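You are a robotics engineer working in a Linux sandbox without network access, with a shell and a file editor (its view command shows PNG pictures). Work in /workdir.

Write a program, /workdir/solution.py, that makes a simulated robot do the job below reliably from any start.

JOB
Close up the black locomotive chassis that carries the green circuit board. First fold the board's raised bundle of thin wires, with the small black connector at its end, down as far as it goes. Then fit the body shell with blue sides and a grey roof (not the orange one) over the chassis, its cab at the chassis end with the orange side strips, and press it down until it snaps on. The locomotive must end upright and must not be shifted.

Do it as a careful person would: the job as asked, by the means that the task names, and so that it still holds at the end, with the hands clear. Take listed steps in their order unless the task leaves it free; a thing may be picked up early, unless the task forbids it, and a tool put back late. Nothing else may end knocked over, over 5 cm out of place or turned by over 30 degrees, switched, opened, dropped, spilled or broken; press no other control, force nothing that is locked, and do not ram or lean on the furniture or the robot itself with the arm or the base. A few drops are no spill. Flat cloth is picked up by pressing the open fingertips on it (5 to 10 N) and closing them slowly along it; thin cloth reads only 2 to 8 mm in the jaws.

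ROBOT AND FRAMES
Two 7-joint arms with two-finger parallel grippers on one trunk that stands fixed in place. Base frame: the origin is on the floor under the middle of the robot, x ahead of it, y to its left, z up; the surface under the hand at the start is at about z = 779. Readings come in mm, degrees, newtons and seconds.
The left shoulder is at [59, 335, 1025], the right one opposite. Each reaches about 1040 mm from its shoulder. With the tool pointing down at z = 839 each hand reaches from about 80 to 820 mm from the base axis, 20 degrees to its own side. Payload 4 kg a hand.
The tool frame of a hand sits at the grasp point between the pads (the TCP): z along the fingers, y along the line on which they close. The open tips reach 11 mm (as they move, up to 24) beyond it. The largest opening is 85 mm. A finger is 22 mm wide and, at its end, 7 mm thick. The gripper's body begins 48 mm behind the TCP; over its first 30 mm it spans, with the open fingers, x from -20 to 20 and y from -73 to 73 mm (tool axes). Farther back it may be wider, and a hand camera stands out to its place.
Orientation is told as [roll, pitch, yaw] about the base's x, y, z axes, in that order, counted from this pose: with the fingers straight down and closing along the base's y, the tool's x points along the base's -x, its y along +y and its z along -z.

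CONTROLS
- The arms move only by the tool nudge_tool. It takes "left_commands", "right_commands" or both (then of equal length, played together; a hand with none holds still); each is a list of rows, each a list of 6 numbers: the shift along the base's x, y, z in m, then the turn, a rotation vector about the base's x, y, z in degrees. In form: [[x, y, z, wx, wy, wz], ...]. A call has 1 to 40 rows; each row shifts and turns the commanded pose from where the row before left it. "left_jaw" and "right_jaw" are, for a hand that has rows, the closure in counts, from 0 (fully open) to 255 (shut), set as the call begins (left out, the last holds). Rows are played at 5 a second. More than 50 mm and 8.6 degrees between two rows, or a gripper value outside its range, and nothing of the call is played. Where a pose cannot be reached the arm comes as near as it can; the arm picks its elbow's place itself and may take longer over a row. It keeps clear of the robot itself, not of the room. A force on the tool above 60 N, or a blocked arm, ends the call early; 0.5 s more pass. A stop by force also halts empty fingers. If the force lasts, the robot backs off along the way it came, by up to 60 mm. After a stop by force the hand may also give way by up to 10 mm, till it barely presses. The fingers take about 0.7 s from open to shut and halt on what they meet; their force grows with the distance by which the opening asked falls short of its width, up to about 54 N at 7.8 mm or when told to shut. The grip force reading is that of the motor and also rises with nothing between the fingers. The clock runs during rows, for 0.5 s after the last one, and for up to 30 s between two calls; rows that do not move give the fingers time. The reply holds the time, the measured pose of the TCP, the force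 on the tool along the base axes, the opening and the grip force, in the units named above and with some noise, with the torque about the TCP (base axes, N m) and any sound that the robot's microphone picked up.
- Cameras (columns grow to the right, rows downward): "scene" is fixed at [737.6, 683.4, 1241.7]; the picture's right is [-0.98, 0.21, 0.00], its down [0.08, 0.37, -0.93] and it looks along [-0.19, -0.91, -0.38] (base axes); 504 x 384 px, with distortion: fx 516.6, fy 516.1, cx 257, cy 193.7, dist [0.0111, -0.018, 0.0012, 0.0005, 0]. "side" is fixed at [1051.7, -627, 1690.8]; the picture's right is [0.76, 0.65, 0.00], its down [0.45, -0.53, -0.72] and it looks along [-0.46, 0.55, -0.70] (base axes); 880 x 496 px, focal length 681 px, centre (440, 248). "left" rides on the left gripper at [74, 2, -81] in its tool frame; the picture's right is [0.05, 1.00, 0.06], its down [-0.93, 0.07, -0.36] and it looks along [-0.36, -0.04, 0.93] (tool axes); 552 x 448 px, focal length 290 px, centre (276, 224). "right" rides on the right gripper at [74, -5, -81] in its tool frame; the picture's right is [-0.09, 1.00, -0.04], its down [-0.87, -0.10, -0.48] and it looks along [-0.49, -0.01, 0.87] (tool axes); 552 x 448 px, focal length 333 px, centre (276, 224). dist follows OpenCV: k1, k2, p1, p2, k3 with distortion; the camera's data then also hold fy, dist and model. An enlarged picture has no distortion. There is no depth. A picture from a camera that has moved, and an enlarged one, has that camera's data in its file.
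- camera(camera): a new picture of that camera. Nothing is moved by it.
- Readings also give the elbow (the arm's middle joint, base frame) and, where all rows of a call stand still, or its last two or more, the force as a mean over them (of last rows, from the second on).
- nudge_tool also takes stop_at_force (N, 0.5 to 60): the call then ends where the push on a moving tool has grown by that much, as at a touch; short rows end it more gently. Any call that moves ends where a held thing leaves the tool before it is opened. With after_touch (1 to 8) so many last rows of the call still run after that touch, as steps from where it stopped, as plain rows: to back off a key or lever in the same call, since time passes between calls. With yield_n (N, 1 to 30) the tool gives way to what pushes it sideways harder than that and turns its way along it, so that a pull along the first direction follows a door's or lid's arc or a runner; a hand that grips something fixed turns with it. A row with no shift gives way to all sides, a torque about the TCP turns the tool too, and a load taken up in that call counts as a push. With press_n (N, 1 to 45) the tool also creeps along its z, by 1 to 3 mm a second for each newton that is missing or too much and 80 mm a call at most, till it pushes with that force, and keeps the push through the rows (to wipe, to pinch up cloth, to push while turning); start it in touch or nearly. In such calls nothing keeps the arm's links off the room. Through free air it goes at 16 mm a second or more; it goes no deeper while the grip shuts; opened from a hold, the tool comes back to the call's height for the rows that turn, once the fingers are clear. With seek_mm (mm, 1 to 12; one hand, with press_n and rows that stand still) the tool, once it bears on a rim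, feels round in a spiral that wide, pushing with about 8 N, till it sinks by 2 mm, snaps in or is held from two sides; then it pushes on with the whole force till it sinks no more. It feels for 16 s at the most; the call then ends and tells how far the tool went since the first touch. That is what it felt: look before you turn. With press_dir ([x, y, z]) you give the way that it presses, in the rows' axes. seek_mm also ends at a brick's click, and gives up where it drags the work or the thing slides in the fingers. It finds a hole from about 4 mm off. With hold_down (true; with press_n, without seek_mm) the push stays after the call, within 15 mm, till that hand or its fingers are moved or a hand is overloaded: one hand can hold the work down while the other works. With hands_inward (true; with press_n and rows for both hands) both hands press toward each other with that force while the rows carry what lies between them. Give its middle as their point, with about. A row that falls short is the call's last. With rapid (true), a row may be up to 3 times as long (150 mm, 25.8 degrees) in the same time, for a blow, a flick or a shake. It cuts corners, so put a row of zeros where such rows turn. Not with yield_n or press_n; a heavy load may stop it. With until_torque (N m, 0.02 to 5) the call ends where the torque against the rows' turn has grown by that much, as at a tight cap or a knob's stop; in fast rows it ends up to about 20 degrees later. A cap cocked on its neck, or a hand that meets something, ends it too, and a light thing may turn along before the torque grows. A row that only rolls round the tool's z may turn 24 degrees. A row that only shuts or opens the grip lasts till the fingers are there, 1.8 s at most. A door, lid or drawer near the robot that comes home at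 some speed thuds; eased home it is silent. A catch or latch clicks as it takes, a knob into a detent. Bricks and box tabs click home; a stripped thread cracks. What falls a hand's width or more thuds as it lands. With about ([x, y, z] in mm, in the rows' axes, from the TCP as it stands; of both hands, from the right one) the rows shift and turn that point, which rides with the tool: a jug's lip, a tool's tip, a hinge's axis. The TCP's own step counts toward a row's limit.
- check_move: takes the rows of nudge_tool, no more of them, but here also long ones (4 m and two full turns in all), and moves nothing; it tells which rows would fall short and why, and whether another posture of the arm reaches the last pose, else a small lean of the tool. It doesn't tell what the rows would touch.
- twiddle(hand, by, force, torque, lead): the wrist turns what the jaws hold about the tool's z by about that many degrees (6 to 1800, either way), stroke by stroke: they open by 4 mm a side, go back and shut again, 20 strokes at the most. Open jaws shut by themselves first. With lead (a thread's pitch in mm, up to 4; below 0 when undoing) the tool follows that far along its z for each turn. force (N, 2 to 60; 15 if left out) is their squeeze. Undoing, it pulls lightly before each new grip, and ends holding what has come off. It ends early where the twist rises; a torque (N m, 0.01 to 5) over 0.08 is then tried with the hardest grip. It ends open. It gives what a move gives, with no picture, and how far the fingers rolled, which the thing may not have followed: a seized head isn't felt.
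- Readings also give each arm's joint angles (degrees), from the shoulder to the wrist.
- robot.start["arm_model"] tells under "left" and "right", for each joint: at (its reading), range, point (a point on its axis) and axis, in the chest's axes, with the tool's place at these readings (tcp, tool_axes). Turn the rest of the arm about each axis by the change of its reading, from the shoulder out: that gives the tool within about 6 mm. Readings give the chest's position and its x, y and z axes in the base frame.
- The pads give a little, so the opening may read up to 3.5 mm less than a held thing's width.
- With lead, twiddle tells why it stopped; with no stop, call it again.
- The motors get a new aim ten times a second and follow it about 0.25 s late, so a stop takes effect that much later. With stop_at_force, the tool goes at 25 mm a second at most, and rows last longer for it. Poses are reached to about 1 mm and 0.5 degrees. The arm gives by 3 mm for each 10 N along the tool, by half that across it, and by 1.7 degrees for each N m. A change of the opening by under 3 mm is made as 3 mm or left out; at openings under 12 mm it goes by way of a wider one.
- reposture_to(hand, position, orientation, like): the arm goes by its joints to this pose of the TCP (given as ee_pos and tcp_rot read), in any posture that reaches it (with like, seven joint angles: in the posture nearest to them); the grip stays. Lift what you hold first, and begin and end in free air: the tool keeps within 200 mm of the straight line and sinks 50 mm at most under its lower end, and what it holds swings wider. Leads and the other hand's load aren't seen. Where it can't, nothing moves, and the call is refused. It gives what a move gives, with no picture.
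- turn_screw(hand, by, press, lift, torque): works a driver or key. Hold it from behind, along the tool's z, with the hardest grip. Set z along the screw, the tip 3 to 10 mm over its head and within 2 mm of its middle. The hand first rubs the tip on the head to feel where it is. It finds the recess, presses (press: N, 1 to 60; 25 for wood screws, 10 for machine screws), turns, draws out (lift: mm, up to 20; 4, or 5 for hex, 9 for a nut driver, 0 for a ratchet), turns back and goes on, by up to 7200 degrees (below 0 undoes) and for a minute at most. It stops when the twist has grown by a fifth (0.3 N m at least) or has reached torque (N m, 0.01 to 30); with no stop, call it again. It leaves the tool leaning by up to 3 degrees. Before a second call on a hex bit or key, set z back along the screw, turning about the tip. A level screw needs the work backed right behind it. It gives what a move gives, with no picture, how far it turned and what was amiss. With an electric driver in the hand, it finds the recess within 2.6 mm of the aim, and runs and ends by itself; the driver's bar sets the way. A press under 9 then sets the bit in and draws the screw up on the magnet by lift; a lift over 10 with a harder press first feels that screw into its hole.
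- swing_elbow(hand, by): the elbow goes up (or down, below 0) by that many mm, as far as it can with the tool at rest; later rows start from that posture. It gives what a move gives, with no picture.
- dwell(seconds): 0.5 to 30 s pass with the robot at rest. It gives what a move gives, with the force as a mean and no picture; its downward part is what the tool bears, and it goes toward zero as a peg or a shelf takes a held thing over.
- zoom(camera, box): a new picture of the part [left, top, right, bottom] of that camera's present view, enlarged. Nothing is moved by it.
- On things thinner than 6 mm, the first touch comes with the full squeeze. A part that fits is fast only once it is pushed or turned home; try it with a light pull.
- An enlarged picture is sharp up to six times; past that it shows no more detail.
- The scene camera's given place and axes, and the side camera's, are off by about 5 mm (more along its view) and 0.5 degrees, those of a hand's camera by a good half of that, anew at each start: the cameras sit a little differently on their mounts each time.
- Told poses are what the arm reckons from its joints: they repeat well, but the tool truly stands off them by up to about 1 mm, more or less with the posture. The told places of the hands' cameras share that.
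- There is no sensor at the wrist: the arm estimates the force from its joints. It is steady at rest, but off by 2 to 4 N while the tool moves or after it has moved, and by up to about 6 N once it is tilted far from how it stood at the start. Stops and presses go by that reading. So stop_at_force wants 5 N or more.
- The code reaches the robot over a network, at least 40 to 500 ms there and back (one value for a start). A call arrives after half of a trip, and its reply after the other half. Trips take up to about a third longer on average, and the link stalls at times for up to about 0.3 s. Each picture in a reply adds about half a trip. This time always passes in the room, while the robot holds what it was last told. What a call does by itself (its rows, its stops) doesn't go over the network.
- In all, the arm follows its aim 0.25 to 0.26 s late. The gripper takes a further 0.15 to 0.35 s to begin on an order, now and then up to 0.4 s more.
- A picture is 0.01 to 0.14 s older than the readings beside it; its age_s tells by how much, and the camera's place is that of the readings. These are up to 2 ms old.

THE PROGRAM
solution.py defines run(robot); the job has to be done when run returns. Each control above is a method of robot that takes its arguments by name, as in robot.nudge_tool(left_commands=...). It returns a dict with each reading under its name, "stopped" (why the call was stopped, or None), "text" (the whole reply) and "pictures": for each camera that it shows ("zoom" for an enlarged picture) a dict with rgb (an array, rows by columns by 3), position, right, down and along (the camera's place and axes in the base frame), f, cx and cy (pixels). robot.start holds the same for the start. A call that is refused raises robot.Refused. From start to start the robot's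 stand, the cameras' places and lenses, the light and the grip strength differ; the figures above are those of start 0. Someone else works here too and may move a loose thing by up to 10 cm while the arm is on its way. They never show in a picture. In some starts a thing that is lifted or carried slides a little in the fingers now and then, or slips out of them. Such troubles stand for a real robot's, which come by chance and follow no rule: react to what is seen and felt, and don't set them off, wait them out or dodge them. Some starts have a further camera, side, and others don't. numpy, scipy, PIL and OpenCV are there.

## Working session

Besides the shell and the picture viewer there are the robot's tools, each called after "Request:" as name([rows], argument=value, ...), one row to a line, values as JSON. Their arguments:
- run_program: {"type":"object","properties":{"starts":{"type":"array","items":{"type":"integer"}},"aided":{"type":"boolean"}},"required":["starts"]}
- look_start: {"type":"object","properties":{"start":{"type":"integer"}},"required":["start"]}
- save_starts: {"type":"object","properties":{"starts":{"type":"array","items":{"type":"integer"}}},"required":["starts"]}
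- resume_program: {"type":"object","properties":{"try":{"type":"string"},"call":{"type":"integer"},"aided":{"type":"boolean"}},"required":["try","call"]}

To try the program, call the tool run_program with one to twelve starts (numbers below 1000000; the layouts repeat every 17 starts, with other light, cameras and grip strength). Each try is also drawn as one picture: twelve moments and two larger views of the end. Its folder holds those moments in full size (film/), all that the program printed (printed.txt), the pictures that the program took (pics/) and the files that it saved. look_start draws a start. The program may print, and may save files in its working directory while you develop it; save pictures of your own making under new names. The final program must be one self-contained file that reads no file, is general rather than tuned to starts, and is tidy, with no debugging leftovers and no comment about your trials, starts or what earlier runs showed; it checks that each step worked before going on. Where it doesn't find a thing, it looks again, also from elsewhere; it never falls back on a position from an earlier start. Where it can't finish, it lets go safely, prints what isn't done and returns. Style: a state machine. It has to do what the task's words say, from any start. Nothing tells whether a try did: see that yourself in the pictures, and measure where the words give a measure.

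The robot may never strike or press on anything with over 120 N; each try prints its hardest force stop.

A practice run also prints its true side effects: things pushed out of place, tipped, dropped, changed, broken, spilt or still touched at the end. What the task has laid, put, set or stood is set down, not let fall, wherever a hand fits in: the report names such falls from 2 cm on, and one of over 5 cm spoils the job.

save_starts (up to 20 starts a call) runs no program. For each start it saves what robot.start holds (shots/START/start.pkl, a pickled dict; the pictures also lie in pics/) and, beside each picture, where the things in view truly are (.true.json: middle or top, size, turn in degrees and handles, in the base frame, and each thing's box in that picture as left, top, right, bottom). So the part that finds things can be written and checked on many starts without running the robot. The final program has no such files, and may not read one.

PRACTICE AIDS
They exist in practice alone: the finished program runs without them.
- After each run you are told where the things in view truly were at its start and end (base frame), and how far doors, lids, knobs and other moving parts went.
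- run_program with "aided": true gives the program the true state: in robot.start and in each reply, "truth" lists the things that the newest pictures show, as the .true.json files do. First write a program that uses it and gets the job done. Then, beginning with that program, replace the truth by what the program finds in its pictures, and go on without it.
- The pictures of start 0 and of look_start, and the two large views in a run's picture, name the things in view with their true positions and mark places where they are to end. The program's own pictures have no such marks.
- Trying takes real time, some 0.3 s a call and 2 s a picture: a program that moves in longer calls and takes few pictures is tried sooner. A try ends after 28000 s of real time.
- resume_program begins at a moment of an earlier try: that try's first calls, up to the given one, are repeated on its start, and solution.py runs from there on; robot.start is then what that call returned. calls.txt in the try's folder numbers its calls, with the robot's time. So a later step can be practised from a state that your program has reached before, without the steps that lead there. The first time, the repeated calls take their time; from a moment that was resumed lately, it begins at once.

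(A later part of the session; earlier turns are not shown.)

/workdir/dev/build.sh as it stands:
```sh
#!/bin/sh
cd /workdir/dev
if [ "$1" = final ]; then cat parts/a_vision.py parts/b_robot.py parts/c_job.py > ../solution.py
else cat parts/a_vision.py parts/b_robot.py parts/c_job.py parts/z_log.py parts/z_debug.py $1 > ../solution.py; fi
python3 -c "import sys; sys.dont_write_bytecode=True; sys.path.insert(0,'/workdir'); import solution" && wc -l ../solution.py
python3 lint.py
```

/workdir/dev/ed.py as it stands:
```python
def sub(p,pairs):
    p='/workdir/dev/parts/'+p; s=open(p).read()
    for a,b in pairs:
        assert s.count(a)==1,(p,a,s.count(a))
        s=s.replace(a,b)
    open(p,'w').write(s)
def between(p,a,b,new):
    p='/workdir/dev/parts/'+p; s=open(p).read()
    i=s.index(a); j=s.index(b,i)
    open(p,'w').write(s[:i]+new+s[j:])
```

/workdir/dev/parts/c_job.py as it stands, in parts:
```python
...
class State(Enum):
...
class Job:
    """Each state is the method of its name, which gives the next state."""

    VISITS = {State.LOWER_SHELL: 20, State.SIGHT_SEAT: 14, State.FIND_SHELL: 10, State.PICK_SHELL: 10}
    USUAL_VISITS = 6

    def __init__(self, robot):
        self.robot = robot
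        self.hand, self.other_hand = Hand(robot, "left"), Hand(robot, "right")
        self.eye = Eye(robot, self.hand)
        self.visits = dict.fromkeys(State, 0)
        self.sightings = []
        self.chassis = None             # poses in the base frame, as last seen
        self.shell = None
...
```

Request:
run_program(starts=[1000,1001,1002,1003,1004,1005,1006,1007,1008,1009,1010,1011])

```text
start 1000: the program ran to its end; ended at 146 s after 103 calls; force stops 0; side effects: none; picture: runs/036_start1000/film.png
truly, at the start (base frame, mm): wire harness middle [721.0, 26.0, 855.0], turned to -40.0 degrees (shut -100.0, open 0.0); locomotive chassis middle [726.0, -25.0, 824.0], turned -83.0 degrees; blue spare shell middle [525.0, -70.0, 802.0], turned -66.0 degrees; rear coupler middle [738.0, -131.0, 812.0], turned to 0.0 degrees (shut 0.0, open 18.0); rear truck middle [733.0, -89.0, 811.0], turned to 0.0 degrees (shut 0.0, open 4.0); sound decoder middle [725.0, -22.0, 844.0], turned -83.0 degrees; roller stand middle [735.0, -102.0, 794.0], turned -83.0 degrees; motor flywheel middle [725.0, -20.0, 829.0], turned to 0.0 degrees (shut 0.0, open 360.0); roller stand middle [731.0, -71.0, 794.0], turned -83.0 degrees; harness socket middle [720.0, 39.0, 861.0], turned to -25.0 degrees (shut -25.0, open 90.0); steel probe middle [635.0, 1.0, 787.0], turned -116.0 degrees; boxed speaker middle [805.0, -51.0, 842.0], turned -84.0 degrees; front truck middle [717.0, 44.0, 811.0], turned to -0.0 degrees (shut 0.0, open 4.0); five-pin plug middle [754.0, 25.0, 843.0], turned -66.0 degrees; rear lamp lead middle [782.0, 10.0, 847.0]; roller stand middle [716.0, 56.0, 794.0], turned -83.0 degrees
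truly, at the end (base frame, mm): wire harness middle [722.0, 24.0, 845.0], turned to -100.2 degrees (shut -100.0, open 0.0); locomotive chassis middle [726.0, -25.0, 824.0], turned -83.0 degrees; kitchen scale middle [365.0, -667.0, 793.0], turned -97.0 degrees; harness socket middle [721.0, 36.0, 837.0], turned to -21.5 degrees (shut -25.0, open 90.0); steel probe middle [635.0, 1.0, 787.0], turned -116.0 degrees; front truck middle [717.0, 44.0, 811.0], turned to -0.0 degrees (shut 0.0, open 4.0); roller stand middle [716.0, 57.0, 794.0], turned -83.0 degrees; kitchen scale tare button middle [273.0, -712.0, 804.0], slid to -0.0 (shut 0.0, open 2.0); five-pin plug middle [754.0, 25.0, 843.0], turned -66.0 degrees; sound decoder middle [725.0, -22.0, 844.0], turned -83.0 degrees; blue spare shell middle [726.0, -24.0, 840.0], turned -83.0 degrees; headlight lead middle [779.0, 33.0, 853.0]; motor flywheel middle [725.0, -20.0, 829.0], turned to 0.0 degrees (shut 0.0, open 360.0); roller stand middle [719.0, 26.0, 794.0], turned -83.0 degrees; rear lamp lead middle [782.0, 10.0, 847.0]; speaker lead middle [788.0, 8.0, 849.0]
truly, parts that move: wire harness turns from -100 (shut) to 0 (open) degrees: -40 at the start, -100.2 to -40 on the way, -100.2 at the end; rear coupler turns from 0 (shut) to 18 (open) degrees: 0 at the start, 0 to 0 on the way, 0 at the end; rear truck turns from 0 (shut) to 4 (open) degrees: 0 at the start, 0 to 0 on the way, 0 at the end; motor flywheel turns from 0 (shut) to 360 (open) degrees: 0 at the start, 0 to 0 on the way, 0 at the end; harness socket turns from -25 (shut) to 90 (open) degrees: -25 at the start, -25 to -21.5 on the way, -21.5 at the end; front truck turns from 0 (shut) to 4 (open) degrees: -0 at the start, -0 to -0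 on the way, -0 at the end; kitchen scale tare button slides from 0 (shut) to 2 (open) mm: -0 at the start, -0 to -0 on the way, -0 at the end; rear truck swivel turns from 0 (shut) to 9 (open) degrees: -0 at the start, -0 to -0 on the way, 0 at the end

start 1001: the program ran to its end; ended at 170 s after 120 calls; force stops 0; side effects: none; picture: runs/036_start1001/film.png
truly, at the start (base frame, mm): wire harness middle [629.0, 124.0, 841.0], turned to -40.0 degrees (shut -100.0, open 0.0); locomotive chassis middle [641.0, 74.0, 811.0], turned -74.0 degrees; blue spare shell middle [455.0, -12.0, 789.0], turned -72.0 degrees; rear coupler middle [671.0, -28.0, 798.0], turned to 0.0 degrees (shut 0.0, open 18.0); rear truck swivel middle [658.0, 15.0, 801.0], turned to -0.0 degrees (shut 0.0, open 9.0); rear truck middle [659.0, 13.0, 797.0], turned to 0.0 degrees (shut 0.0, open 4.0); roller stand middle [662.0, 0.0, 780.0], turned -74.0 degrees; steel probe middle [541.0, 26.0, 774.0], turned -88.0 degrees; sound decoder middle [640.0, 77.0, 831.0], turned -74.0 degrees; roller stand middle [654.0, 30.0, 780.0], turned -74.0 degrees; motor flywheel middle [640.0, 79.0, 815.0], turned to 0.0 degrees (shut 0.0, open 360.0); track cleaning block middle [606.0, 461.0, 781.0], turned -8.0 degrees; red track feeder middle [532.0, 517.0, 780.0]; harness socket middle [626.0, 136.0, 848.0], turned to -25.0 degrees (shut -25.0, open 90.0); black track feeder middle [546.0, 520.0, 781.0]; boxed speaker middle [724.0, 61.0, 829.0], turned -75.0 degrees
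truly, at the end (base frame, mm): locomotive chassis middle [641.0, 75.0, 811.0], turned -74.0 degrees; harness socket middle [627.0, 134.0, 824.0], turned to -21.8 degrees (shut -25.0, open 90.0); five-pin plug middle [661.0, 129.0, 828.0], turned -58.0 degrees; sound decoder middle [641.0, 77.0, 831.0], turned -74.0 degrees; front truck middle [622.0, 141.0, 798.0], turned to -0.0 degrees (shut 0.0, open 4.0); headlight lead middle [685.0, 140.0, 839.0]; blue spare shell middle [641.0, 76.0, 826.0], turned -74.0 degrees; motor flywheel middle [640.0, 79.0, 815.0], turned to 4.0 degrees (shut 0.0, open 360.0); rear lamp lead middle [692.0, 119.0, 833.0]; roller stand middle [618.0, 153.0, 780.0], turned -74.0 degrees; speaker lead middle [698.0, 117.0, 835.0]; locomotive shell middle [701.0, 123.0, 835.0], turned -75.0 degrees; steel probe middle [541.0, 26.0, 774.0], turned -88.0 degrees; roller stand middle [627.0, 124.0, 780.0], turned -74.0 degrees; kitchen scale middle [388.0, -617.0, 780.0], turned -87.0 degrees; wedge foam cradle middle [690.0, 120.0, 797.0]
truly, parts that move: wire harness turns from -100 (shut) to 0 (open) degrees: -40 at the start, -100 to -40 on the way, -100 at the end; rear coupler turns from 0 (shut) to 18 (open) degrees: 0 at the start, 0 to 0 on the way, 0 at the end; rear truck swivel turns from 0 (shut) to 9 (open) degrees: -0 at the start, -0.1 to -0 on the way, -0 at the end; rear truck turns from 0 (shut) to 4 (open) degrees: 0 at the start, -0.1 to 0.1 on the way, 0 at the end; motor flywheel turns from 0 (shut) to 360 (open) degrees: 0 at the start, 0 to 4 on the way, 4 at the end; harness socket turns from -25 (shut) to 90 (open) degrees: -25 at the start, -26.5 to -21.8 on the way, -21.8 at the end; throttle speed knob turns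 from 0 (shut) to 270 (open) degrees: 0 at the start, 0 to 0 on the way, 0 at the end; front truck turns from 0 (shut) to 4 (open) degrees: -0 at the start, -0.1 to 0.1 on the way, -0 at the end

start 1002: the program ran to its end; ended at 150 s after 105 calls; force stops 0; side effects: none; picture: runs/036_start1002/film.png
truly, at the start (base frame, mm): wire harness middle [626.0, 128.0, 856.0], turned to -40.0 degrees (shut -100.0, open 0.0); locomotive chassis middle [638.0, 79.0, 825.0], turned -74.0 degrees; blue spare shell middle [444.0, -18.0, 803.0], turned -74.0 degrees; harness socket middle [623.0, 141.0, 862.0], turned to -25.0 degrees (shut -25.0, open 90.0); track cleaning block middle [589.0, 434.0, 795.0], turned -105.0 degrees; rear coupler middle [667.0, -24.0, 813.0], turned to 0.0 degrees (shut 0.0, open 18.0); front truck swivel middle [620.0, 143.0, 816.0], turned to -0.0 degrees (shut 0.0, open 9.0); front truck middle [619.0, 146.0, 812.0], turned to -0.0 degrees (shut 0.0, open 4.0); steel probe middle [554.0, 105.0, 788.0], turned -105.0 degrees; five-pin plug middle [658.0, 133.0, 843.0], turned -57.0 degrees; rear truck swivel middle [655.0, 19.0, 816.0], turned to -0.0 degrees (shut 0.0, open 9.0); sound decoder middle [637.0, 82.0, 845.0], turned -74.0 degrees; rear truck middle [656.0, 17.0, 812.0], turned to 0.0 degrees (shut 0.0, open 4.0); roller stand middle [616.0, 158.0, 794.0], turned -74.0 degrees; red track feeder middle [531.0, 522.0, 795.0]; roller stand middle [659.0, 4.0, 794.0], turned -74.0 degrees
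truly, at the end (base frame, mm): wire harness middle [627.0, 127.0, 846.0], turned to -100.2 degrees (shut -100.0, open 0.0); locomotive chassis middle [638.0, 79.0, 825.0], turned -74.0 degrees; harness socket middle [624.0, 138.0, 838.0], turned to -21.4 degrees (shut -25.0, open 90.0); five-pin plug middle [658.0, 133.0, 843.0], turned -58.0 degrees; front truck swivel middle [620.0, 143.0, 816.0], turned to 0.2 degrees (shut 0.0, open 9.0); sound decoder middle [638.0, 82.0, 845.0], turned -74.0 degrees; front truck middle [620.0, 146.0, 812.0], turned to -0.0 degrees (shut 0.0, open 4.0); blue spare shell middle [638.0, 80.0, 840.0], turned -74.0 degrees; steel probe middle [554.0, 105.0, 788.0], turned -105.0 degrees; motor flywheel middle [637.0, 84.0, 829.0], turned to -0.0 degrees (shut 0.0, open 360.0); roller stand middle [616.0, 158.0, 794.0], turned -74.0 degrees; speaker lead middle [695.0, 121.0, 849.0]; locomotive shell middle [698.0, 127.0, 850.0], turned -75.0 degrees; roller stand middle [624.0, 128.0, 794.0], turned -74.0 degrees; kitchen scale middle [381.0, -611.0, 794.0], turned -88.0 degrees; wedge foam cradle middle [686.0, 124.0, 811.0]
truly, parts that move: wire harness turns from -100 (shut) to 0 (open) degrees: -40 at the start, -100.5 to -40 on the way, -100.2 at the end; harness socket turns from -25 (shut) to 90 (open) degrees: -25 at the start, -25.4 to -21.4 on the way, -21.4 at the end; rear coupler turns from 0 (shut) to 18 (open) degrees: 0 at the start, 0 to 0 on the way, 0 at the end; front truck swivel turns from 0 (shut) to 9 (open) degrees: -0 at the start, -0 to 0.2 on the way, 0.2 at the end; front truck turns from 0 (shut) to 4 (open) degrees: -0 at the start, -0.1 to 0.1 on the way, -0 at the end; rear truck swivel turns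 from 0 (shut) to 9 (open) degrees: -0 at the start, -0 to 0.2 on the way, 0.2 at the end; rear truck turns from 0 (shut) to 4 (open) degrees: 0 at the start, -0.1 to 0.1 on the way, 0 at the end; motor flywheel turns from 0 (shut) to 360 (open) degrees: 0 at the start, 0 to 0 on the way, -0 at the end

start 1003: the program ran to its end; ended at 266 s after 170 calls; force stops 0; side effects: none; picture: runs/036_start1003/film.png
truly, at the start (base frame, mm): wire harness middle [736.0, 63.0, 849.0], turned to -40.0 degrees (shut -100.0, open 0.0); locomotive chassis middle [749.0, 14.0, 819.0], turned -72.0 degrees; blue spare shell middle [574.0, -80.0, 797.0], turned -83.0 degrees; harness socket middle [732.0, 75.0, 856.0], turned to -25.0 degrees (shut -25.0, open 90.0); front truck middle [728.0, 80.0, 806.0], turned to -0.0 degrees (shut 0.0, open 4.0); roller stand middle [724.0, 92.0, 788.0], turned -72.0 degrees; red track feeder middle [625.0, 453.0, 789.0]; five-pin plug middle [767.0, 69.0, 837.0], turned -55.0 degrees; black track feeder middle [640.0, 456.0, 789.0]; headlight lead middle [791.0, 81.0, 848.0]; track cleaning block middle [737.0, 375.0, 789.0], turned -121.0 degrees; sound decoder middle [749.0, 16.0, 839.0], turned -72.0 degrees; motor flywheel middle [748.0, 19.0, 823.0], turned to 0.0 degrees (shut 0.0, open 360.0); steel probe middle [675.0, -39.0, 782.0], turned -81.0 degrees; rear lamp lead middle [798.0, 59.0, 842.0]; speaker lead middle [804.0, 58.0, 843.0]
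truly, at the end (base frame, mm): wire harness middle [736.0, 61.0, 839.0], turned to -102.4 degrees (shut -100.0, open 0.0); locomotive chassis middle [750.0, 14.0, 819.0], turned -72.0 degrees; harness socket middle [733.0, 73.0, 832.0], turned to -15.0 degrees (shut -25.0, open 90.0); front truck middle [728.0, 80.0, 806.0], turned to -0.0 degrees (shut 0.0, open 4.0); five-pin plug middle [767.0, 69.0, 837.0], turned -55.0 degrees; roller stand middle [724.0, 92.0, 788.0], turned -72.0 degrees; sound decoder middle [749.0, 17.0, 839.0], turned -72.0 degrees; blue spare shell middle [749.0, 15.0, 834.0], turned -71.0 degrees; red track feeder middle [625.0, 453.0, 789.0]; motor flywheel middle [748.0, 19.0, 823.0], turned to 3.7 degrees (shut 0.0, open 360.0); roller stand middle [733.0, 63.0, 788.0], turned -72.0 degrees; steel probe middle [675.0, -39.0, 782.0], turned -81.0 degrees; black track feeder middle [640.0, 456.0, 789.0]; rear lamp lead middle [798.0, 59.0, 842.0]; speaker lead middle [804.0, 58.0, 843.0]; locomotive shell middle [807.0, 64.0, 843.0], turned -73.0 degrees
truly, parts that move: wire harness turns from -100 (shut) to 0 (open) degrees: -40 at the start, -102.4 to -40 on the way, -102.4 at the end; harness socket turns from -25 (shut) to 90 (open) degrees: -25 at the start, -26.5 to -15 on the way, -15 at the end; front truck turns from 0 (shut) to 4 (open) degrees: -0 at the start, -0 to 0.1 on the way, -0 at the end; motor flywheel turns from 0 (shut) to 360 (open) degrees: 0 at the start, 0 to 3.7 on the way, 3.7 at the end; rear truck swivel turns from 0 (shut) to 9 (open) degrees: -0 at the start, -0.2 to 0.1 on the way, -0.2 at the end; rear truck turns from 0 (shut) to 4 (open) degrees: 0 at the start, 0 to 0.1 on the way, 0 at the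 end; orange motor lead turns from 0 (shut) to 40 (open) degrees: 0 at the start, 0 to 0.1 on the way, 0.1 at the end; front truck swivel turns from 0 (shut) to 9 (open) degrees: -0 at the start, -0 to 0.1 on the way, 0.1 at the end
A move of the left hand ended early: stopped in row 6 (left hand): the held thing left the tool; the commanded pose is now the measured one

start 1004: the program ran to its end; ended at 197 s after 129 calls; force stops 0; side effects: none; picture: runs/036_start1004/film.png
truly, at the start (base frame, mm): wire harness middle [643.0, 89.0, 845.0], turned to -40.0 degrees (shut -100.0, open 0.0); locomotive chassis middle [650.0, 38.0, 814.0], turned -80.0 degrees; harness socket middle [641.0, 101.0, 851.0], turned to -25.0 degrees (shut -25.0, open 90.0); blue spare shell middle [453.0, -21.0, 792.0], turned -96.0 degrees; front truck middle [638.0, 107.0, 801.0], turned to -0.0 degrees (shut 0.0, open 4.0); five-pin plug middle [675.0, 90.0, 833.0], turned -63.0 degrees; headlight lead middle [700.0, 99.0, 843.0]; roller stand middle [636.0, 119.0, 784.0], turned -80.0 degrees; sound decoder middle [650.0, 41.0, 834.0], turned -80.0 degrees; steel probe middle [539.0, -22.0, 777.0], turned -117.0 degrees; motor flywheel middle [649.0, 43.0, 819.0], turned to 0.0 degrees (shut 0.0, open 360.0); rear lamp lead middle [705.0, 77.0, 837.0]; roller stand middle [641.0, 89.0, 784.0], turned -80.0 degrees; speaker lead middle [710.0, 75.0, 839.0]; locomotive shell middle [714.0, 80.0, 839.0], turned -81.0 degrees; rear coupler middle [669.0, -67.0, 802.0], turned to 0.0 degrees (shut 0.0, open 18.0)
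truly, at the end (base frame, mm): wire harness middle [644.0, 87.0, 835.0], turned to -99.9 degrees (shut -100.0, open 0.0); locomotive chassis middle [650.0, 38.0, 814.0], turned -80.0 degrees; harness socket middle [642.0, 99.0, 828.0], turned to -22.4 degrees (shut -25.0, open 90.0); front truck middle [638.0, 107.0, 801.0], turned to -0.0 degrees (shut 0.0, open 4.0); five-pin plug middle [675.0, 90.0, 832.0], turned -64.0 degrees; sound decoder middle [650.0, 41.0, 834.0], turned -80.0 degrees; blue spare shell middle [650.0, 39.0, 830.0], turned -80.0 degrees; roller stand middle [636.0, 119.0, 784.0], turned -80.0 degrees; motor flywheel middle [649.0, 43.0, 819.0], turned to -2.0 degrees (shut 0.0, open 360.0); rear lamp lead middle [706.0, 77.0, 837.0]; kitchen scale middle [327.0, -623.0, 783.0], turned -93.0 degrees; speaker lead middle [711.0, 75.0, 839.0]; roller stand middle [641.0, 89.0, 784.0], turned -80.0 degrees; locomotive shell middle [715.0, 80.0, 839.0], turned -81.0 degrees; steel probe middle [539.0, -22.0, 777.0], turned -117.0 degrees; wedge foam cradle middle [703.0, 79.0, 800.0]
truly, parts that move: wire harness turns from -100 (shut) to 0 (open) degrees: -40 at the start, -99.9 to -40 on the way, -99.9 at the end; harness socket turns from -25 (shut) to 90 (open) degrees: -25 at the start, -25.2 to -22.4 on the way, -22.4 at the end; front truck turns from 0 (shut) to 4 (open) degrees: -0 at the start, -0.1 to 0.1 on the way, -0 at the end; motor flywheel turns from 0 (shut) to 360 (open) degrees: 0 at the start, -2 to 0 on the way, -2 at the end; rear coupler turns from 0 (shut) to 18 (open) degrees: 0 at the start, 0 to 0 on the way, 0 at the end; rear truck swivel turns from 0 (shut) to 9 (open) degrees: -0 at the start, -0.2 to 0.3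 on the way, 0.3 at the end; rear truck turns from 0 (shut) to 4 (open) degrees: 0 at the start, -0.1 to 0.1 on the way, 0 at the end; front truck swivel turns from 0 (shut) to 9 (open) degrees: -0 at the start, -0 to 0.1 on the way, 0.1 at the end

start 1005: the program ran to its end; ended at 162 s after 114 calls; force stops 0; side effects: none; picture: runs/036_start1005/film.png
truly, at the start (base frame, mm): wire harness middle [634.0, 87.0, 852.0], turned to -40.0 degrees (shut -100.0, open 0.0); locomotive chassis middle [645.0, 38.0, 821.0], turned -75.0 degrees; harness socket middle [631.0, 100.0, 858.0], turned to -25.0 degrees (shut -25.0, open 90.0); blue spare shell middle [462.0, -35.0, 799.0], turned -80.0 degrees; front truck middle [627.0, 105.0, 809.0], turned to -0.0 degrees (shut 0.0, open 4.0); five-pin plug middle [666.0, 92.0, 840.0], turned -58.0 degrees; headlight lead middle [690.0, 103.0, 850.0]; track cleaning block middle [630.0, 381.0, 792.0], turned -93.0 degrees; roller stand middle [624.0, 117.0, 791.0], turned -75.0 degrees; steel probe middle [563.0, 40.0, 784.0], turned -53.0 degrees; sound decoder middle [645.0, 41.0, 841.0], turned -75.0 degrees; rear lamp lead middle [697.0, 81.0, 844.0]; speaker lead middle [702.0, 80.0, 846.0]; locomotive shell middle [705.0, 85.0, 846.0], turned -76.0 degrees; roller stand middle [632.0, 88.0, 791.0], turned -75.0 degrees; motor flywheel middle [644.0, 43.0, 826.0], turned to 0.0 degrees (shut 0.0, open 360.0)
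truly, at the end (base frame, mm): locomotive chassis middle [645.0, 39.0, 821.0], turned -75.0 degrees; harness socket middle [632.0, 98.0, 835.0], turned to -25.1 degrees (shut -25.0, open 90.0); five-pin plug middle [666.0, 92.0, 839.0], turned -59.0 degrees; front truck middle [627.0, 106.0, 809.0], turned to 0.0 degrees (shut 0.0, open 4.0); headlight lead middle [691.0, 103.0, 849.0]; sound decoder middle [645.0, 41.0, 841.0], turned -75.0 degrees; blue spare shell middle [645.0, 40.0, 837.0], turned -75.0 degrees; steel probe middle [563.0, 40.0, 784.0], turned -53.0 degrees; roller stand middle [624.0, 118.0, 791.0], turned -75.0 degrees; motor flywheel middle [644.0, 43.0, 826.0], turned to -0.0 degrees (shut 0.0, open 360.0); rear lamp lead middle [697.0, 81.0, 844.0]; speaker lead middle [703.0, 80.0, 846.0]; locomotive shell middle [706.0, 85.0, 846.0], turned -76.0 degrees; roller stand middle [632.0, 88.0, 791.0], turned -75.0 degrees; kitchen scale middle [381.0, -649.0, 791.0], turned -88.0 degrees; wedge foam cradle middle [695.0, 83.0, 807.0]
truly, parts that move: wire harness turns from -100 (shut) to 0 (open) degrees: -40 at the start, -99.2 to -40 on the way, -99 at the end; harness socket turns from -25 (shut) to 90 (open) degrees: -25 at the start, -34.5 to -25 on the way, -25.1 at the end; front truck turns from 0 (shut) to 4 (open) degrees: -0 at the start, -0 to -0 on the way, 0 at the end; motor flywheel turns from 0 (shut) to 360 (open) degrees: 0 at the start, 0 to 0 on the way, -0 at the end; rear truck swivel turns from 0 (shut) to 9 (open) degrees: -0 at the start, -0.1 to 0.2 on the way, -0.1 at the end; rear truck turns from 0 (shut) to 4 (open) degrees: 0 at the start, 0 to 0.1 on the way, 0 at the end; front truck swivel turns from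 0 (shut) to 9 (open) degrees: -0 at the start, -0 to 0.1 on the way, 0.1 at the end; orange motor lead turns from 0 (shut) to 40 (open) degrees: 0 at the start, 0 to 0 on the way, 0 at the end

start 1006: the program ran to its end; ended at 225 s after 165 calls; force stops 0; side effects: none; picture: runs/036_start1006/film.png
truly, at the start (base frame, mm): wire harness middle [661.0, 68.0, 853.0], turned to -40.0 degrees (shut -100.0, open 0.0); locomotive chassis middle [669.0, 17.0, 822.0], turned -79.0 degrees; harness socket middle [659.0, 80.0, 859.0], turned to -25.0 degrees (shut -25.0, open 90.0); front truck middle [655.0, 86.0, 810.0], turned to -0.0 degrees (shut 0.0, open 4.0); five-pin plug middle [693.0, 70.0, 841.0], turned -62.0 degrees; headlight lead middle [718.0, 79.0, 851.0]; roller stand middle [653.0, 98.0, 792.0], turned -79.0 degrees; sound decoder middle [668.0, 20.0, 842.0], turned -79.0 degrees; steel probe middle [570.0, -6.0, 785.0], turned -70.0 degrees; motor flywheel middle [668.0, 22.0, 827.0], turned to 0.0 degrees (shut 0.0, open 360.0); roller stand middle [659.0, 68.0, 792.0], turned -79.0 degrees; rear lamp lead middle [723.0, 57.0, 845.0]; speaker lead middle [728.0, 55.0, 847.0]; locomotive shell middle [732.0, 60.0, 847.0], turned -80.0 degrees; blue spare shell middle [474.0, -39.0, 800.0], turned -96.0 degrees; wedge foam cradle middle [720.0, 58.0, 808.0]
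truly, at the end (base frame, mm): wire harness middle [662.0, 66.0, 843.0], turned to -99.6 degrees (shut -100.0, open 0.0); locomotive chassis middle [669.0, 18.0, 822.0], turned -79.0 degrees; harness socket middle [660.0, 78.0, 836.0], turned to -23.4 degrees (shut -25.0, open 90.0); front truck middle [656.0, 86.0, 810.0], turned to -0.0 degrees (shut 0.0, open 4.0); five-pin plug middle [693.0, 70.0, 841.0], turned -62.0 degrees; headlight lead middle [718.0, 79.0, 851.0]; sound decoder middle [668.0, 20.0, 842.0], turned -79.0 degrees; blue spare shell middle [669.0, 19.0, 838.0], turned -79.0 degrees; steel probe middle [570.0, -6.0, 785.0], turned -70.0 degrees; roller stand middle [653.0, 98.0, 792.0], turned -79.0 degrees; motor flywheel middle [668.0, 23.0, 827.0], turned to -6.4 degrees (shut 0.0, open 360.0); kitchen scale middle [354.0, -648.0, 792.0], turned -93.0 degrees; rear lamp lead middle [723.0, 57.0, 845.0]; roller stand middle [659.0, 68.0, 792.0], turned -79.0 degrees; speaker lead middle [728.0, 55.0, 847.0]; locomotive shell middle [732.0, 60.0, 847.0], turned -80.0 degrees
truly, parts that move: wire harness turns from -100 (shut) to 0 (open) degrees: -40 at the start, -100.9 to -40 on the way, -99.6 at the end; harness socket turns from -25 (shut) to 90 (open) degrees: -25 at the start, -28.5 to -21.4 on the way, -23.4 at the end; front truck turns from 0 (shut) to 4 (open) degrees: -0 at the start, -0.1 to 0.1 on the way, -0 at the end; motor flywheel turns from 0 (shut) to 360 (open) degrees: 0 at the start, -6.4 to 0 on the way, -6.4 at the end; rear truck swivel turns from 0 (shut) to 9 (open) degrees: -0 at the start, -0 to -0 on the way, -0 at the end; rear truck turns from 0 (shut) to 4 (open) degrees: 0 at the start, -0.1 to 0.1 on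 the way, 0 at the end; front truck swivel turns from 0 (shut) to 9 (open) degrees: -0 at the start, -0 to 0.1 on the way, 0.1 at the end; orange motor lead turns from 0 (shut) to 40 (open) degrees: 0 at the start, 0 to 0 on the way, 0 at the end

start 1007: the program ran to its end; ended at 506 s after 250 calls; force stops 0; side effects: none; picture: runs/036_start1007/film.png
truly, at the start (base frame, mm): wire harness middle [637.0, 147.0, 852.0], turned to -40.0 degrees (shut -100.0, open 0.0); locomotive chassis middle [652.0, 98.0, 821.0], turned -71.0 degrees; blue spare shell middle [463.0, 10.0, 799.0], turned -88.0 degrees; harness socket middle [634.0, 159.0, 858.0], turned to -25.0 degrees (shut -25.0, open 90.0); track cleaning block middle [622.0, 425.0, 791.0], turned -13.0 degrees; steel probe middle [580.0, 130.0, 784.0], turned -59.0 degrees; front truck middle [630.0, 164.0, 808.0], turned to -0.0 degrees (shut 0.0, open 4.0); five-pin plug middle [669.0, 153.0, 840.0], turned -54.0 degrees; sound decoder middle [651.0, 101.0, 841.0], turned -71.0 degrees; roller stand middle [626.0, 176.0, 791.0], turned -71.0 degrees; red track feeder middle [524.0, 536.0, 791.0]; motor flywheel middle [650.0, 103.0, 826.0], turned to 0.0 degrees (shut 0.0, open 360.0); black track feeder middle [538.0, 539.0, 792.0]; rear truck swivel middle [671.0, 39.0, 812.0], turned to -0.0 degrees (shut 0.0, open 9.0); rear truck middle [672.0, 37.0, 808.0], turned to 0.0 degrees (shut 0.0, open 4.0); rear lamp lead middle [700.0, 144.0, 844.0]
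truly, at the end (base frame, mm): wire harness middle [638.0, 145.0, 842.0], turned to -99.3 degrees (shut -100.0, open 0.0); locomotive chassis middle [652.0, 98.0, 821.0], turned -72.0 degrees; harness socket middle [635.0, 157.0, 835.0], turned to -24.9 degrees (shut -25.0, open 90.0); sound decoder middle [651.0, 101.0, 841.0], turned -72.0 degrees; five-pin plug middle [669.0, 153.0, 840.0], turned -54.0 degrees; steel probe middle [576.0, 129.0, 784.0], turned -58.0 degrees; front truck middle [630.0, 164.0, 808.0], turned to -0.0 degrees (shut 0.0, open 4.0); motor flywheel middle [650.0, 103.0, 826.0], turned to 0.0 degrees (shut 0.0, open 360.0); rear lamp lead middle [700.0, 144.0, 844.0]; roller stand middle [626.0, 176.0, 791.0], turned -71.0 degrees; speaker lead middle [706.0, 143.0, 846.0]; blue spare shell middle [485.0, 10.0, 799.0], turned -87.0 degrees; locomotive shell middle [709.0, 148.0, 846.0], turned -73.0 degrees; roller stand middle [636.0, 147.0, 791.0], turned -71.0 degrees; kitchen scale middle [428.0, -603.0, 790.0], turned -85.0 degrees; wedge foam cradle middle [697.0, 145.0, 807.0]
truly, parts that move: wire harness turns from -100 (shut) to 0 (open) degrees: -40 at the start, -100.1 to -40 on the way, -99.3 at the end; harness socket turns from -25 (shut) to 90 (open) degrees: -25 at the start, -28.1 to -23.5 on the way, -24.9 at the end; front truck turns from 0 (shut) to 4 (open) degrees: -0 at the start, -0 to -0 on the way, -0 at the end; motor flywheel turns from 0 (shut) to 360 (open) degrees: 0 at the start, 0 to 0 on the way, 0 at the end; rear truck swivel turns from 0 (shut) to 9 (open) degrees: -0 at the start, -0 to 0.2 on the way, 0.2 at the end; rear truck turns from 0 (shut) to 4 (open) degrees: 0 at the start, 0 to 0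 on the way, 0 at the end; kitchen scale tare button slides from 0 (shut) to 2 (open) mm: -0 at the start, -0 to -0 on the way, -0 at the end; rear coupler turns from 0 (shut) to 18 (open) degrees: 0 at the start, 0 to 0 on the way, 0 at the end
A move of the left hand ended early: stopped in row 4 (left hand): the held thing left the tool; the commanded pose is now the measured one
A move of the left hand ended early: stopped in row 1 (left hand): the held thing left the tool; the commanded pose is now the measured one
A move of the left hand ended early: stopped in row 8 (left hand): the held thing left the tool; the commanded pose is now the measured one
A move of the left hand ended early: stopped in row 4 (left hand): the held thing left the tool; the commanded pose is now the measured one
A move of the left hand ended early: stopped in row 17 (left hand): the held thing left the tool; the commanded pose is now the measured one
Not done: the blue shell is not snapped onto the chassis.

start 1008: the program ran to its end; ended at 165 s after 116 calls; force stops 0; side effects: none; picture: runs/036_start1008/film.png
truly, at the start (base frame, mm): locomotive chassis middle [756.0, 17.0, 818.0], turned -79.0 degrees; blue spare shell middle [549.0, -44.0, 796.0], turned -75.0 degrees; steel probe middle [645.0, -2.0, 781.0], turned -70.0 degrees; harness socket middle [746.0, 80.0, 855.0], turned to -25.0 degrees (shut -25.0, open 90.0); black track feeder middle [704.0, 470.0, 788.0]; front truck middle [743.0, 85.0, 805.0], turned to -0.0 degrees (shut 0.0, open 4.0); track cleaning block middle [760.0, 417.0, 788.0], turned -48.0 degrees; sound decoder middle [755.0, 20.0, 838.0], turned -79.0 degrees; roller stand middle [741.0, 98.0, 787.0], turned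 -79.0 degrees; five-pin plug middle [780.0, 69.0, 836.0], turned -62.0 degrees; rear truck middle [767.0, -46.0, 805.0], turned to 0.0 degrees (shut 0.0, open 4.0); motor flywheel middle [755.0, 22.0, 822.0], turned to 0.0 degrees (shut 0.0, open 360.0)
truly, at the end (base frame, mm): locomotive chassis middle [756.0, 17.0, 818.0], turned -79.0 degrees; kitchen scale middle [437.0, -646.0, 787.0], turned -93.0 degrees; steel probe middle [645.0, -2.0, 781.0], turned -70.0 degrees; kitchen scale tare button middle [348.0, -697.0, 797.0], slid to -0.0 (shut 0.0, open 2.0); front truck middle [743.0, 85.0, 805.0], turned to -0.0 degrees (shut 0.0, open 4.0); sound decoder middle [755.0, 20.0, 838.0], turned -79.0 degrees; roller stand middle [741.0, 98.0, 787.0], turned -79.0 degrees; blue spare shell middle [755.0, 18.0, 833.0], turned -80.0 degrees; motor flywheel middle [755.0, 22.0, 822.0], turned to -0.0 degrees (shut 0.0, open 360.0); headlight lead middle [806.0, 79.0, 847.0]; roller stand middle [746.0, 68.0, 787.0], turned -79.0 degrees
truly, parts that move: harness socket turns from -25 (shut) to 90 (open) degrees: -25 at the start, -30.1 to -24.1 on the way, -25.2 at the end; front truck turns from 0 (shut) to 4 (open) degrees: -0 at the start, -0 to -0 on the way, -0 at the end; rear truck turns from 0 (shut) to 4 (open) degrees: 0 at the start, 0 to 0.1 on the way, 0 at the end; motor flywheel turns from 0 (shut) to 360 (open) degrees: 0 at the start, 0 to 0 on the way, -0 at the end; wire harness turns from -100 (shut) to 0 (open) degrees: -40 at the start, -99.8 to -40 on the way, -99.1 at the end; orange motor lead turns from 0 (shut) to 40 (open) degrees: 0 at the start, 0 to 0 on the way, 0 at the end; front truck swivel turns from 0 (shut) to 9 (open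) degrees: -0 at the start, -0 to 0.1 on the way, 0.1 at the end; front truck trailing wheelset turns from 0 (shut) to 360 (open) degrees: -0 at the start, -0 to -0 on the way, -0 at the end

start 1009: the program ran to its end; ended at 231 s after 154 calls; force stops 0; side effects: none; picture: runs/036_start1009/film.png
truly, at the start (base frame, mm): locomotive chassis middle [821.0, 17.0, 820.0], turned -71.0 degrees; blue spare shell middle [626.0, -77.0, 798.0], turned -56.0 degrees
truly, at the end (base frame, mm): wire harness middle [808.0, 64.0, 841.0], turned to -100.5 degrees (shut -100.0, open 0.0); locomotive chassis middle [821.0, 17.0, 820.0], turned -71.0 degrees; harness socket middle [804.0, 75.0, 833.0], turned to -20.4 degrees (shut -25.0, open 90.0)
truly, parts that move: motor flywheel turns from 0 (shut) to 360 (open) degrees: 0 at the start, -0.2 to 0 on the way, -0.2 at the end; front truck turns from 0 (shut) to 4 (open) degrees: -0 at the start, -0.1 to 0.1 on the way, -0 at the end; rear truck turns from 0 (shut) to 4 (open) degrees: 0 at the start, -0.1 to 0.1 on the way, 0 at the end; harness socket turns from -25 (shut) to 90 (open) degrees: -25 at the start, -30.7 to -20.4 on the way, -20.4 at the end; wire harness turns from -100 (shut) to 0 (open) degrees: -40 at the start, -100.5 to -40 on the way, -100.5 at the end; orange motor lead turns from 0 (shut) to 40 (open) degrees: 0 at the start, 0 to 0 on the way, 0 at the end; front truck swivel turns from 0 (shut) to 9 (open) degrees: -0 at the start, -0 to -0 on the way, 0 at the end; front truck leading wheelset turns from 0 (shut) to 360 (open) degrees: -0 at the start, -0 to -0 on the way, 0 at the end
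A move of the left hand ended early: stopped in row 10 (left hand): the held thing left the tool; the commanded pose is now the measured one

start 1010: the program ran to its end; ended at 163 s after 119 calls; force stops 0; side effects: none; picture: runs/036_start1010/film.png
truly, at the start (base frame, mm): wire harness middle [605.0, 82.0, 857.0], turned to -40.0 degrees (shut -100.0, open 0.0); locomotive chassis middle [614.0, 32.0, 826.0], turned -77.0 degrees; harness socket middle [603.0, 95.0, 863.0], turned to -25.0 degrees (shut -25.0, open 90.0); five-pin plug middle [637.0, 85.0, 844.0], turned -60.0 degrees; front truck middle [599.0, 100.0, 813.0], turned to -0.0 degrees (shut 0.0, open 4.0); steel probe middle [541.0, 76.0, 789.0], turned -72.0 degrees; roller stand middle [597.0, 113.0, 795.0], turned -77.0 degrees; sound decoder middle [614.0, 35.0, 846.0], turned -77.0 degrees; rear lamp lead middle [667.0, 73.0, 849.0]; blue spare shell middle [424.0, -44.0, 804.0], turned -85.0 degrees; speaker lead middle [673.0, 72.0, 851.0]; locomotive shell middle [676.0, 77.0, 850.0], turned -79.0 degrees; roller stand middle [603.0, 83.0, 795.0], turned -77.0 degrees; motor flywheel middle [613.0, 37.0, 830.0], turned to 0.0 degrees (shut 0.0, open 360.0); track cleaning block middle [617.0, 437.0, 796.0], turned -124.0 degrees; wedge foam cradle middle [665.0, 75.0, 812.0]
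truly, at the end (base frame, mm): wire harness middle [606.0, 80.0, 846.0], turned to -106.9 degrees (shut -100.0, open 0.0); locomotive chassis middle [614.0, 32.0, 826.0], turned -77.0 degrees; harness socket middle [603.0, 92.0, 838.0], turned to -4.1 degrees (shut -25.0, open 90.0); five-pin plug middle [637.0, 85.0, 844.0], turned -60.0 degrees; front truck middle [599.0, 100.0, 813.0], turned to -0.0 degrees (shut 0.0, open 4.0); steel probe middle [541.0, 76.0, 789.0], turned -72.0 degrees; sound decoder middle [614.0, 35.0, 846.0], turned -77.0 degrees; blue spare shell middle [614.0, 33.0, 841.0], turned -77.0 degrees; roller stand middle [597.0, 113.0, 795.0], turned -77.0 degrees; rear lamp lead middle [667.0, 73.0, 849.0]; motor flywheel middle [613.0, 37.0, 830.0], turned to 1.9 degrees (shut 0.0, open 360.0); speaker lead middle [673.0, 72.0, 851.0]; locomotive shell middle [676.0, 77.0, 851.0], turned -79.0 degrees; roller stand middle [603.0, 83.0, 795.0], turned -77.0 degrees; wedge foam cradle middle [665.0, 75.0, 812.0]; kitchen scale middle [319.0, -642.0, 795.0], turned -91.0 degrees
truly, parts that move: wire harness turns from -100 (shut) to 0 (open) degrees: -40 at the start, -107 to -40 on the way, -106.9 at the end; harness socket turns from -25 (shut) to 90 (open) degrees: -25 at the start, -44.4 to -3.5 on the way, -4.1 at the end; front truck turns from 0 (shut) to 4 (open) degrees: -0 at the start, -0.1 to 0.1 on the way, -0 at the end; motor flywheel turns from 0 (shut) to 360 (open) degrees: 0 at the start, 0 to 1.9 on the way, 1.9 at the end; rear truck swivel turns from 0 (shut) to 9 (open) degrees: -0 at the start, -0.3 to 0.1 on the way, -0.1 at the end; rear truck turns from 0 (shut) to 4 (open) degrees: 0 at the start, -0.1 to 0.1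 on the way, 0 at the end; front truck swivel turns from 0 (shut) to 9 (open) degrees: -0 at the start, -0 to 0.1 on the way, 0.1 at the end; orange motor lead turns from 0 (shut) to 40 (open) degrees: 0 at the start, 0 to 0 on the way, 0 at the end

start 1011: the program ran to its end; ended at 131 s after 85 calls; force stops 0; side effects: none; picture: runs/036_start1011/film.png
truly, at the start (base frame, mm): wire harness middle [788.0, 41.0, 854.0], turned to -40.0 degrees (shut -100.0, open 0.0); locomotive chassis middle [796.0, -9.0, 824.0], turned -78.0 degrees; blue spare shell middle [599.0, -74.0, 802.0], turned -71.0 degrees; red track feeder middle [722.0, 441.0, 793.0]; black track feeder middle [737.0, 443.0, 794.0]; harness socket middle [786.0, 54.0, 861.0], turned to -25.0 degrees (shut -25.0, open 90.0); steel probe middle [709.0, -3.0, 786.0], turned -103.0 degrees; rear coupler middle [818.0, -114.0, 811.0], turned to 0.0 degrees (shut 0.0, open 18.0); track cleaning block middle [821.0, 308.0, 794.0], turned -67.0 degrees; rear truck swivel middle [809.0, -69.0, 814.0], turned to -0.0 degrees (shut 0.0, open 9.0); rear truck middle [809.0, -72.0, 810.0], turned to 0.0 degrees (shut 0.0, open 4.0); sound decoder middle [796.0, -6.0, 844.0], turned -78.0 degrees; front truck middle [782.0, 59.0, 811.0], turned to -0.0 degrees (shut 0.0, open 4.0); roller stand middle [780.0, 71.0, 793.0], turned -78.0 degrees; roller stand middle [812.0, -85.0, 793.0], turned -78.0 degrees; motor flywheel middle [795.0, -4.0, 828.0], turned to 0.0 degrees (shut 0.0, open 360.0)
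truly, at the end (base frame, mm): locomotive chassis middle [796.0, -9.0, 824.0], turned -78.0 degrees; kitchen scale middle [489.0, -678.0, 793.0], turned -92.0 degrees; kitchen scale tare button middle [401.0, -730.0, 803.0], slid to -0.0 (shut 0.0, open 2.0); steel probe middle [709.0, -3.0, 786.0], turned -103.0 degrees; harness socket middle [786.0, 51.0, 837.0], turned to -19.6 degrees (shut -25.0, open 90.0); front truck middle [782.0, 59.0, 811.0], turned to -0.0 degrees (shut 0.0, open 4.0)
truly, parts that move: wire harness turns from -100 (shut) to 0 (open) degrees: -40 at the start, -100.9 to -40 on the way, -100.9 at the end; harness socket turns from -25 (shut) to 90 (open) degrees: -25 at the start, -25.6 to -19.6 on the way, -19.6 at the end; rear coupler turns from 0 (shut) to 18 (open) degrees: 0 at the start, 0 to 0 on the way, 0 at the end; rear truck swivel turns from 0 (shut) to 9 (open) degrees: -0 at the start, -0 to 0.3 on the way, 0.3 at the end; rear truck turns from 0 (shut) to 4 (open) degrees: 0 at the start, 0 to 2.9 on the way, 0 at the end; front truck turns from 0 (shut) to 4 (open) degrees: -0 at the start, -0 to 0.4 on the way, -0 at the end; motor flywheel turns from 0 (shut) to 360 (open) degrees: 0 at the start, 0 to 0 on the way, -0 at the end; throttle speed knob turns from 0 (shut) to 270 (open) degrees: 0 at the start, 0 to 0 on the way, 0 at the end
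```

View /workdir/runs/036_start1007/film.png

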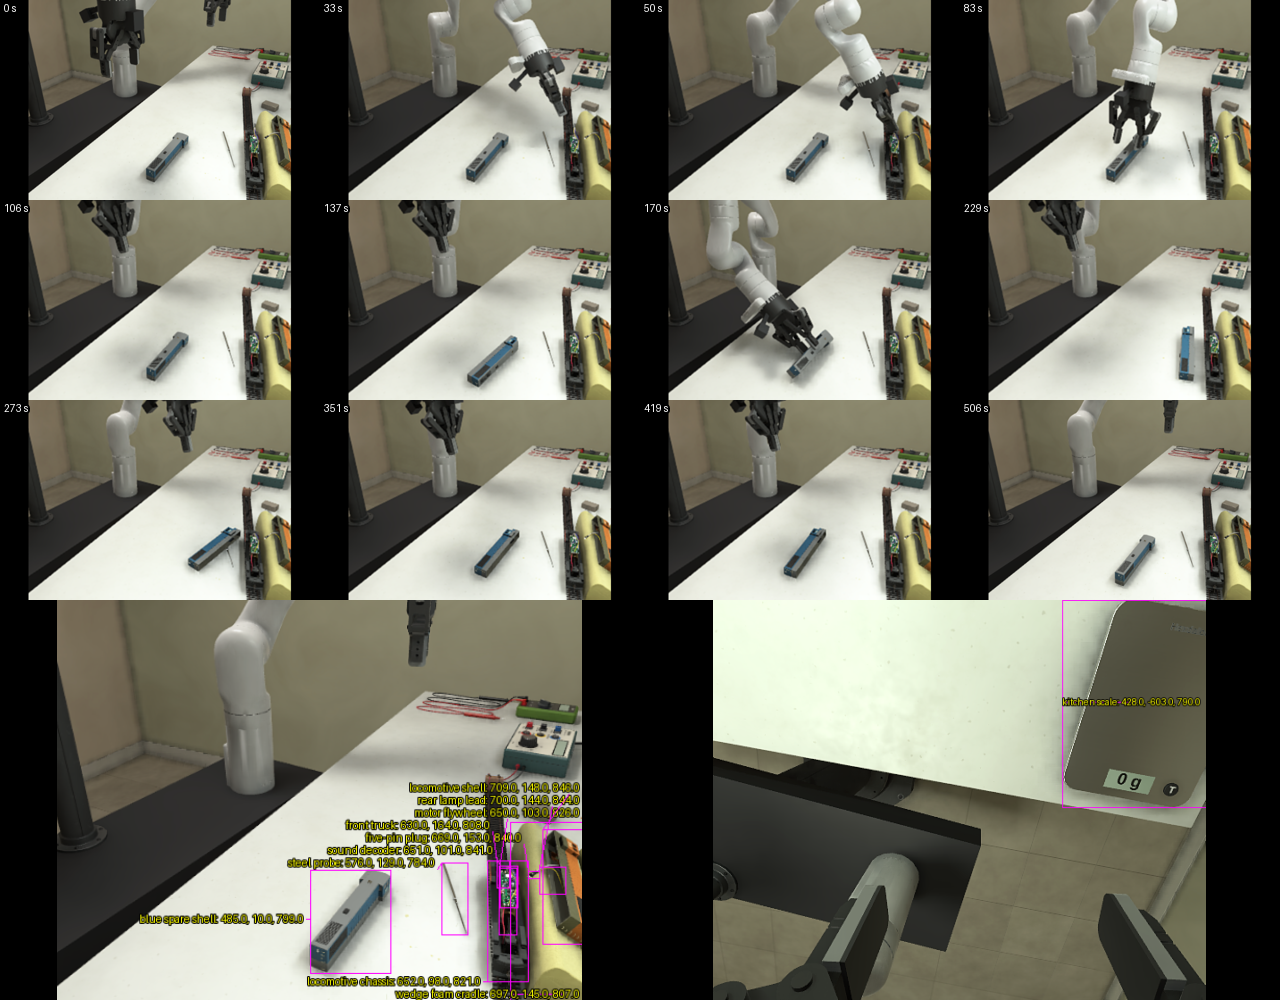

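```bash
cd /workdir/runs; cat > ../dev/cl.sh <<'E'
#!/bin/sh
awk -v from=${2:-1} '$1>=from{c=substr($4,1,2); if(c=="nu")c="n"; else if(c=="zo")c="z"; else if(c=="ch")c="k"; else if(c=="ca"){printf "\n[%d %.0fs]",$1,$2; c="C"}; printf "%s",c} END{print ""}' /workdir/runs/$1/calls.txt
E
chmod +x ../dev/cl.sh; for s in 1007 1006 1011 1009 1003; do echo; echo $s; ../dev/cl.sh 036_start$s; done; ls 036_start1007/pics | wc -l; ls 036_start1007/pics | head -5
```

```text
1007

[1 0s]Crerekn
[6 15s]Czzzzkknzzzknzzzknzzzknznnnnnknznnnnknzkn
[47 66s]Czzknznnznnnkn
[61 95s]Czzknznnznnnnkn
[76 125s]Czz
[79 138s]Cknzzkkknznnnnnnnnnnkn
[101 184s]Czzknznnznnnnkn
[116 216s]C
[117 229s]Cknzzknnnnkn
[129 261s]Czz
[132 274s]Cknzzkkkkknznnnnnnnnnnkn
[156 320s]Czzknznnznnnnkn
[171 351s]Czz
[174 362s]Cknzzkkkkknznnnnnnnkn
[195 397s]Czzzz
[200 409s]Cknzzkkkkknznnnnnnnnnnkn
[224 453s]Czz
[227 463s]Cknzzkkkkknznnnnnnnnnnnn

1006

[1 0s]Crerekn
[6 11s]Czzzzkknzzzknzzzknzzzknznnnnnknznnnnknznnnnknzkn
[54 79s]Czzknznnznnnzzzznnznnnnnnnnnnnnnnznnnnnnnnnnnnnznnnnnnnnnnnnnznnnnnnnnnnnnnznnnknzzzzknnknnnnnnnnnnnnnnnknzzzznn

1011

[1 0s]Crerekn
[6 11s]Czzzzkkkknzzzknzzzknzzzknznnnnnknznnnnknzkn
[49 70s]Czzknznnznnnzzzznnznnnnznnnknnnzzzznn

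1009

[1 0s]Crerekn
[6 12s]Czzzzkkkknzzzknzzzknzzzknznnnnnknznnnnknznnnnknzkn
[56 76s]Czzknznnznnnnnkn
[72 113s]Czzknznnznnnzzzznnznnnnnnnnnnnnnnznnnknnnzzzzknnknnnnnnnnnnnnnnnnnnnnnnnnnnknzzzznn

1003

[1 0s]Crerekn
[6 10s]Czzzzkknzzzknzzzknzzzknznnnnnknznnnnknznnnnknznnnnknzkn
[61 79s]Czzknznnznnnnnkn
[77 112s]Czz
[80 126s]Cknzzkkknznnnnnnnnnnkn
[102 172s]Czzknznnznnnzzzznnznnnnnnnnnnnnnnznnnknzzzzknnknnnnnnnnnnnnnnknzzzznn
166
000_left.json
000_left.png
000_right.json
000_right.png
000_scene.json
```

```bash
cd /workdir/dev; cat > e2.py <<'E'
from ed import *
sub('c_job.py',[('''    VISITS = {State.LOWER_SHELL: 20, State.SIGHT_SEAT: 14, State.FIND_SHELL: 10, State.PICK_SHELL: 10}
    USUAL_VISITS = 6
''','''    # How often a state may be entered before the job is given up.
    VISITS = {State.FIND_SHELL: 50, State.STAND_SHELL_UP: 25, State.PICK_SHELL: 25,
              State.SIGHT_SEAT: 30, State.LOWER_SHELL: 20}
    USUAL_VISITS = 8
''')])
E
python3 -B e2.py; ./build.sh
```

```text
1087 ../solution.py
undefined: {'HOOK'} set() set()
unused: {'true_shell', 'true_chassis', 'd'} long: []
```

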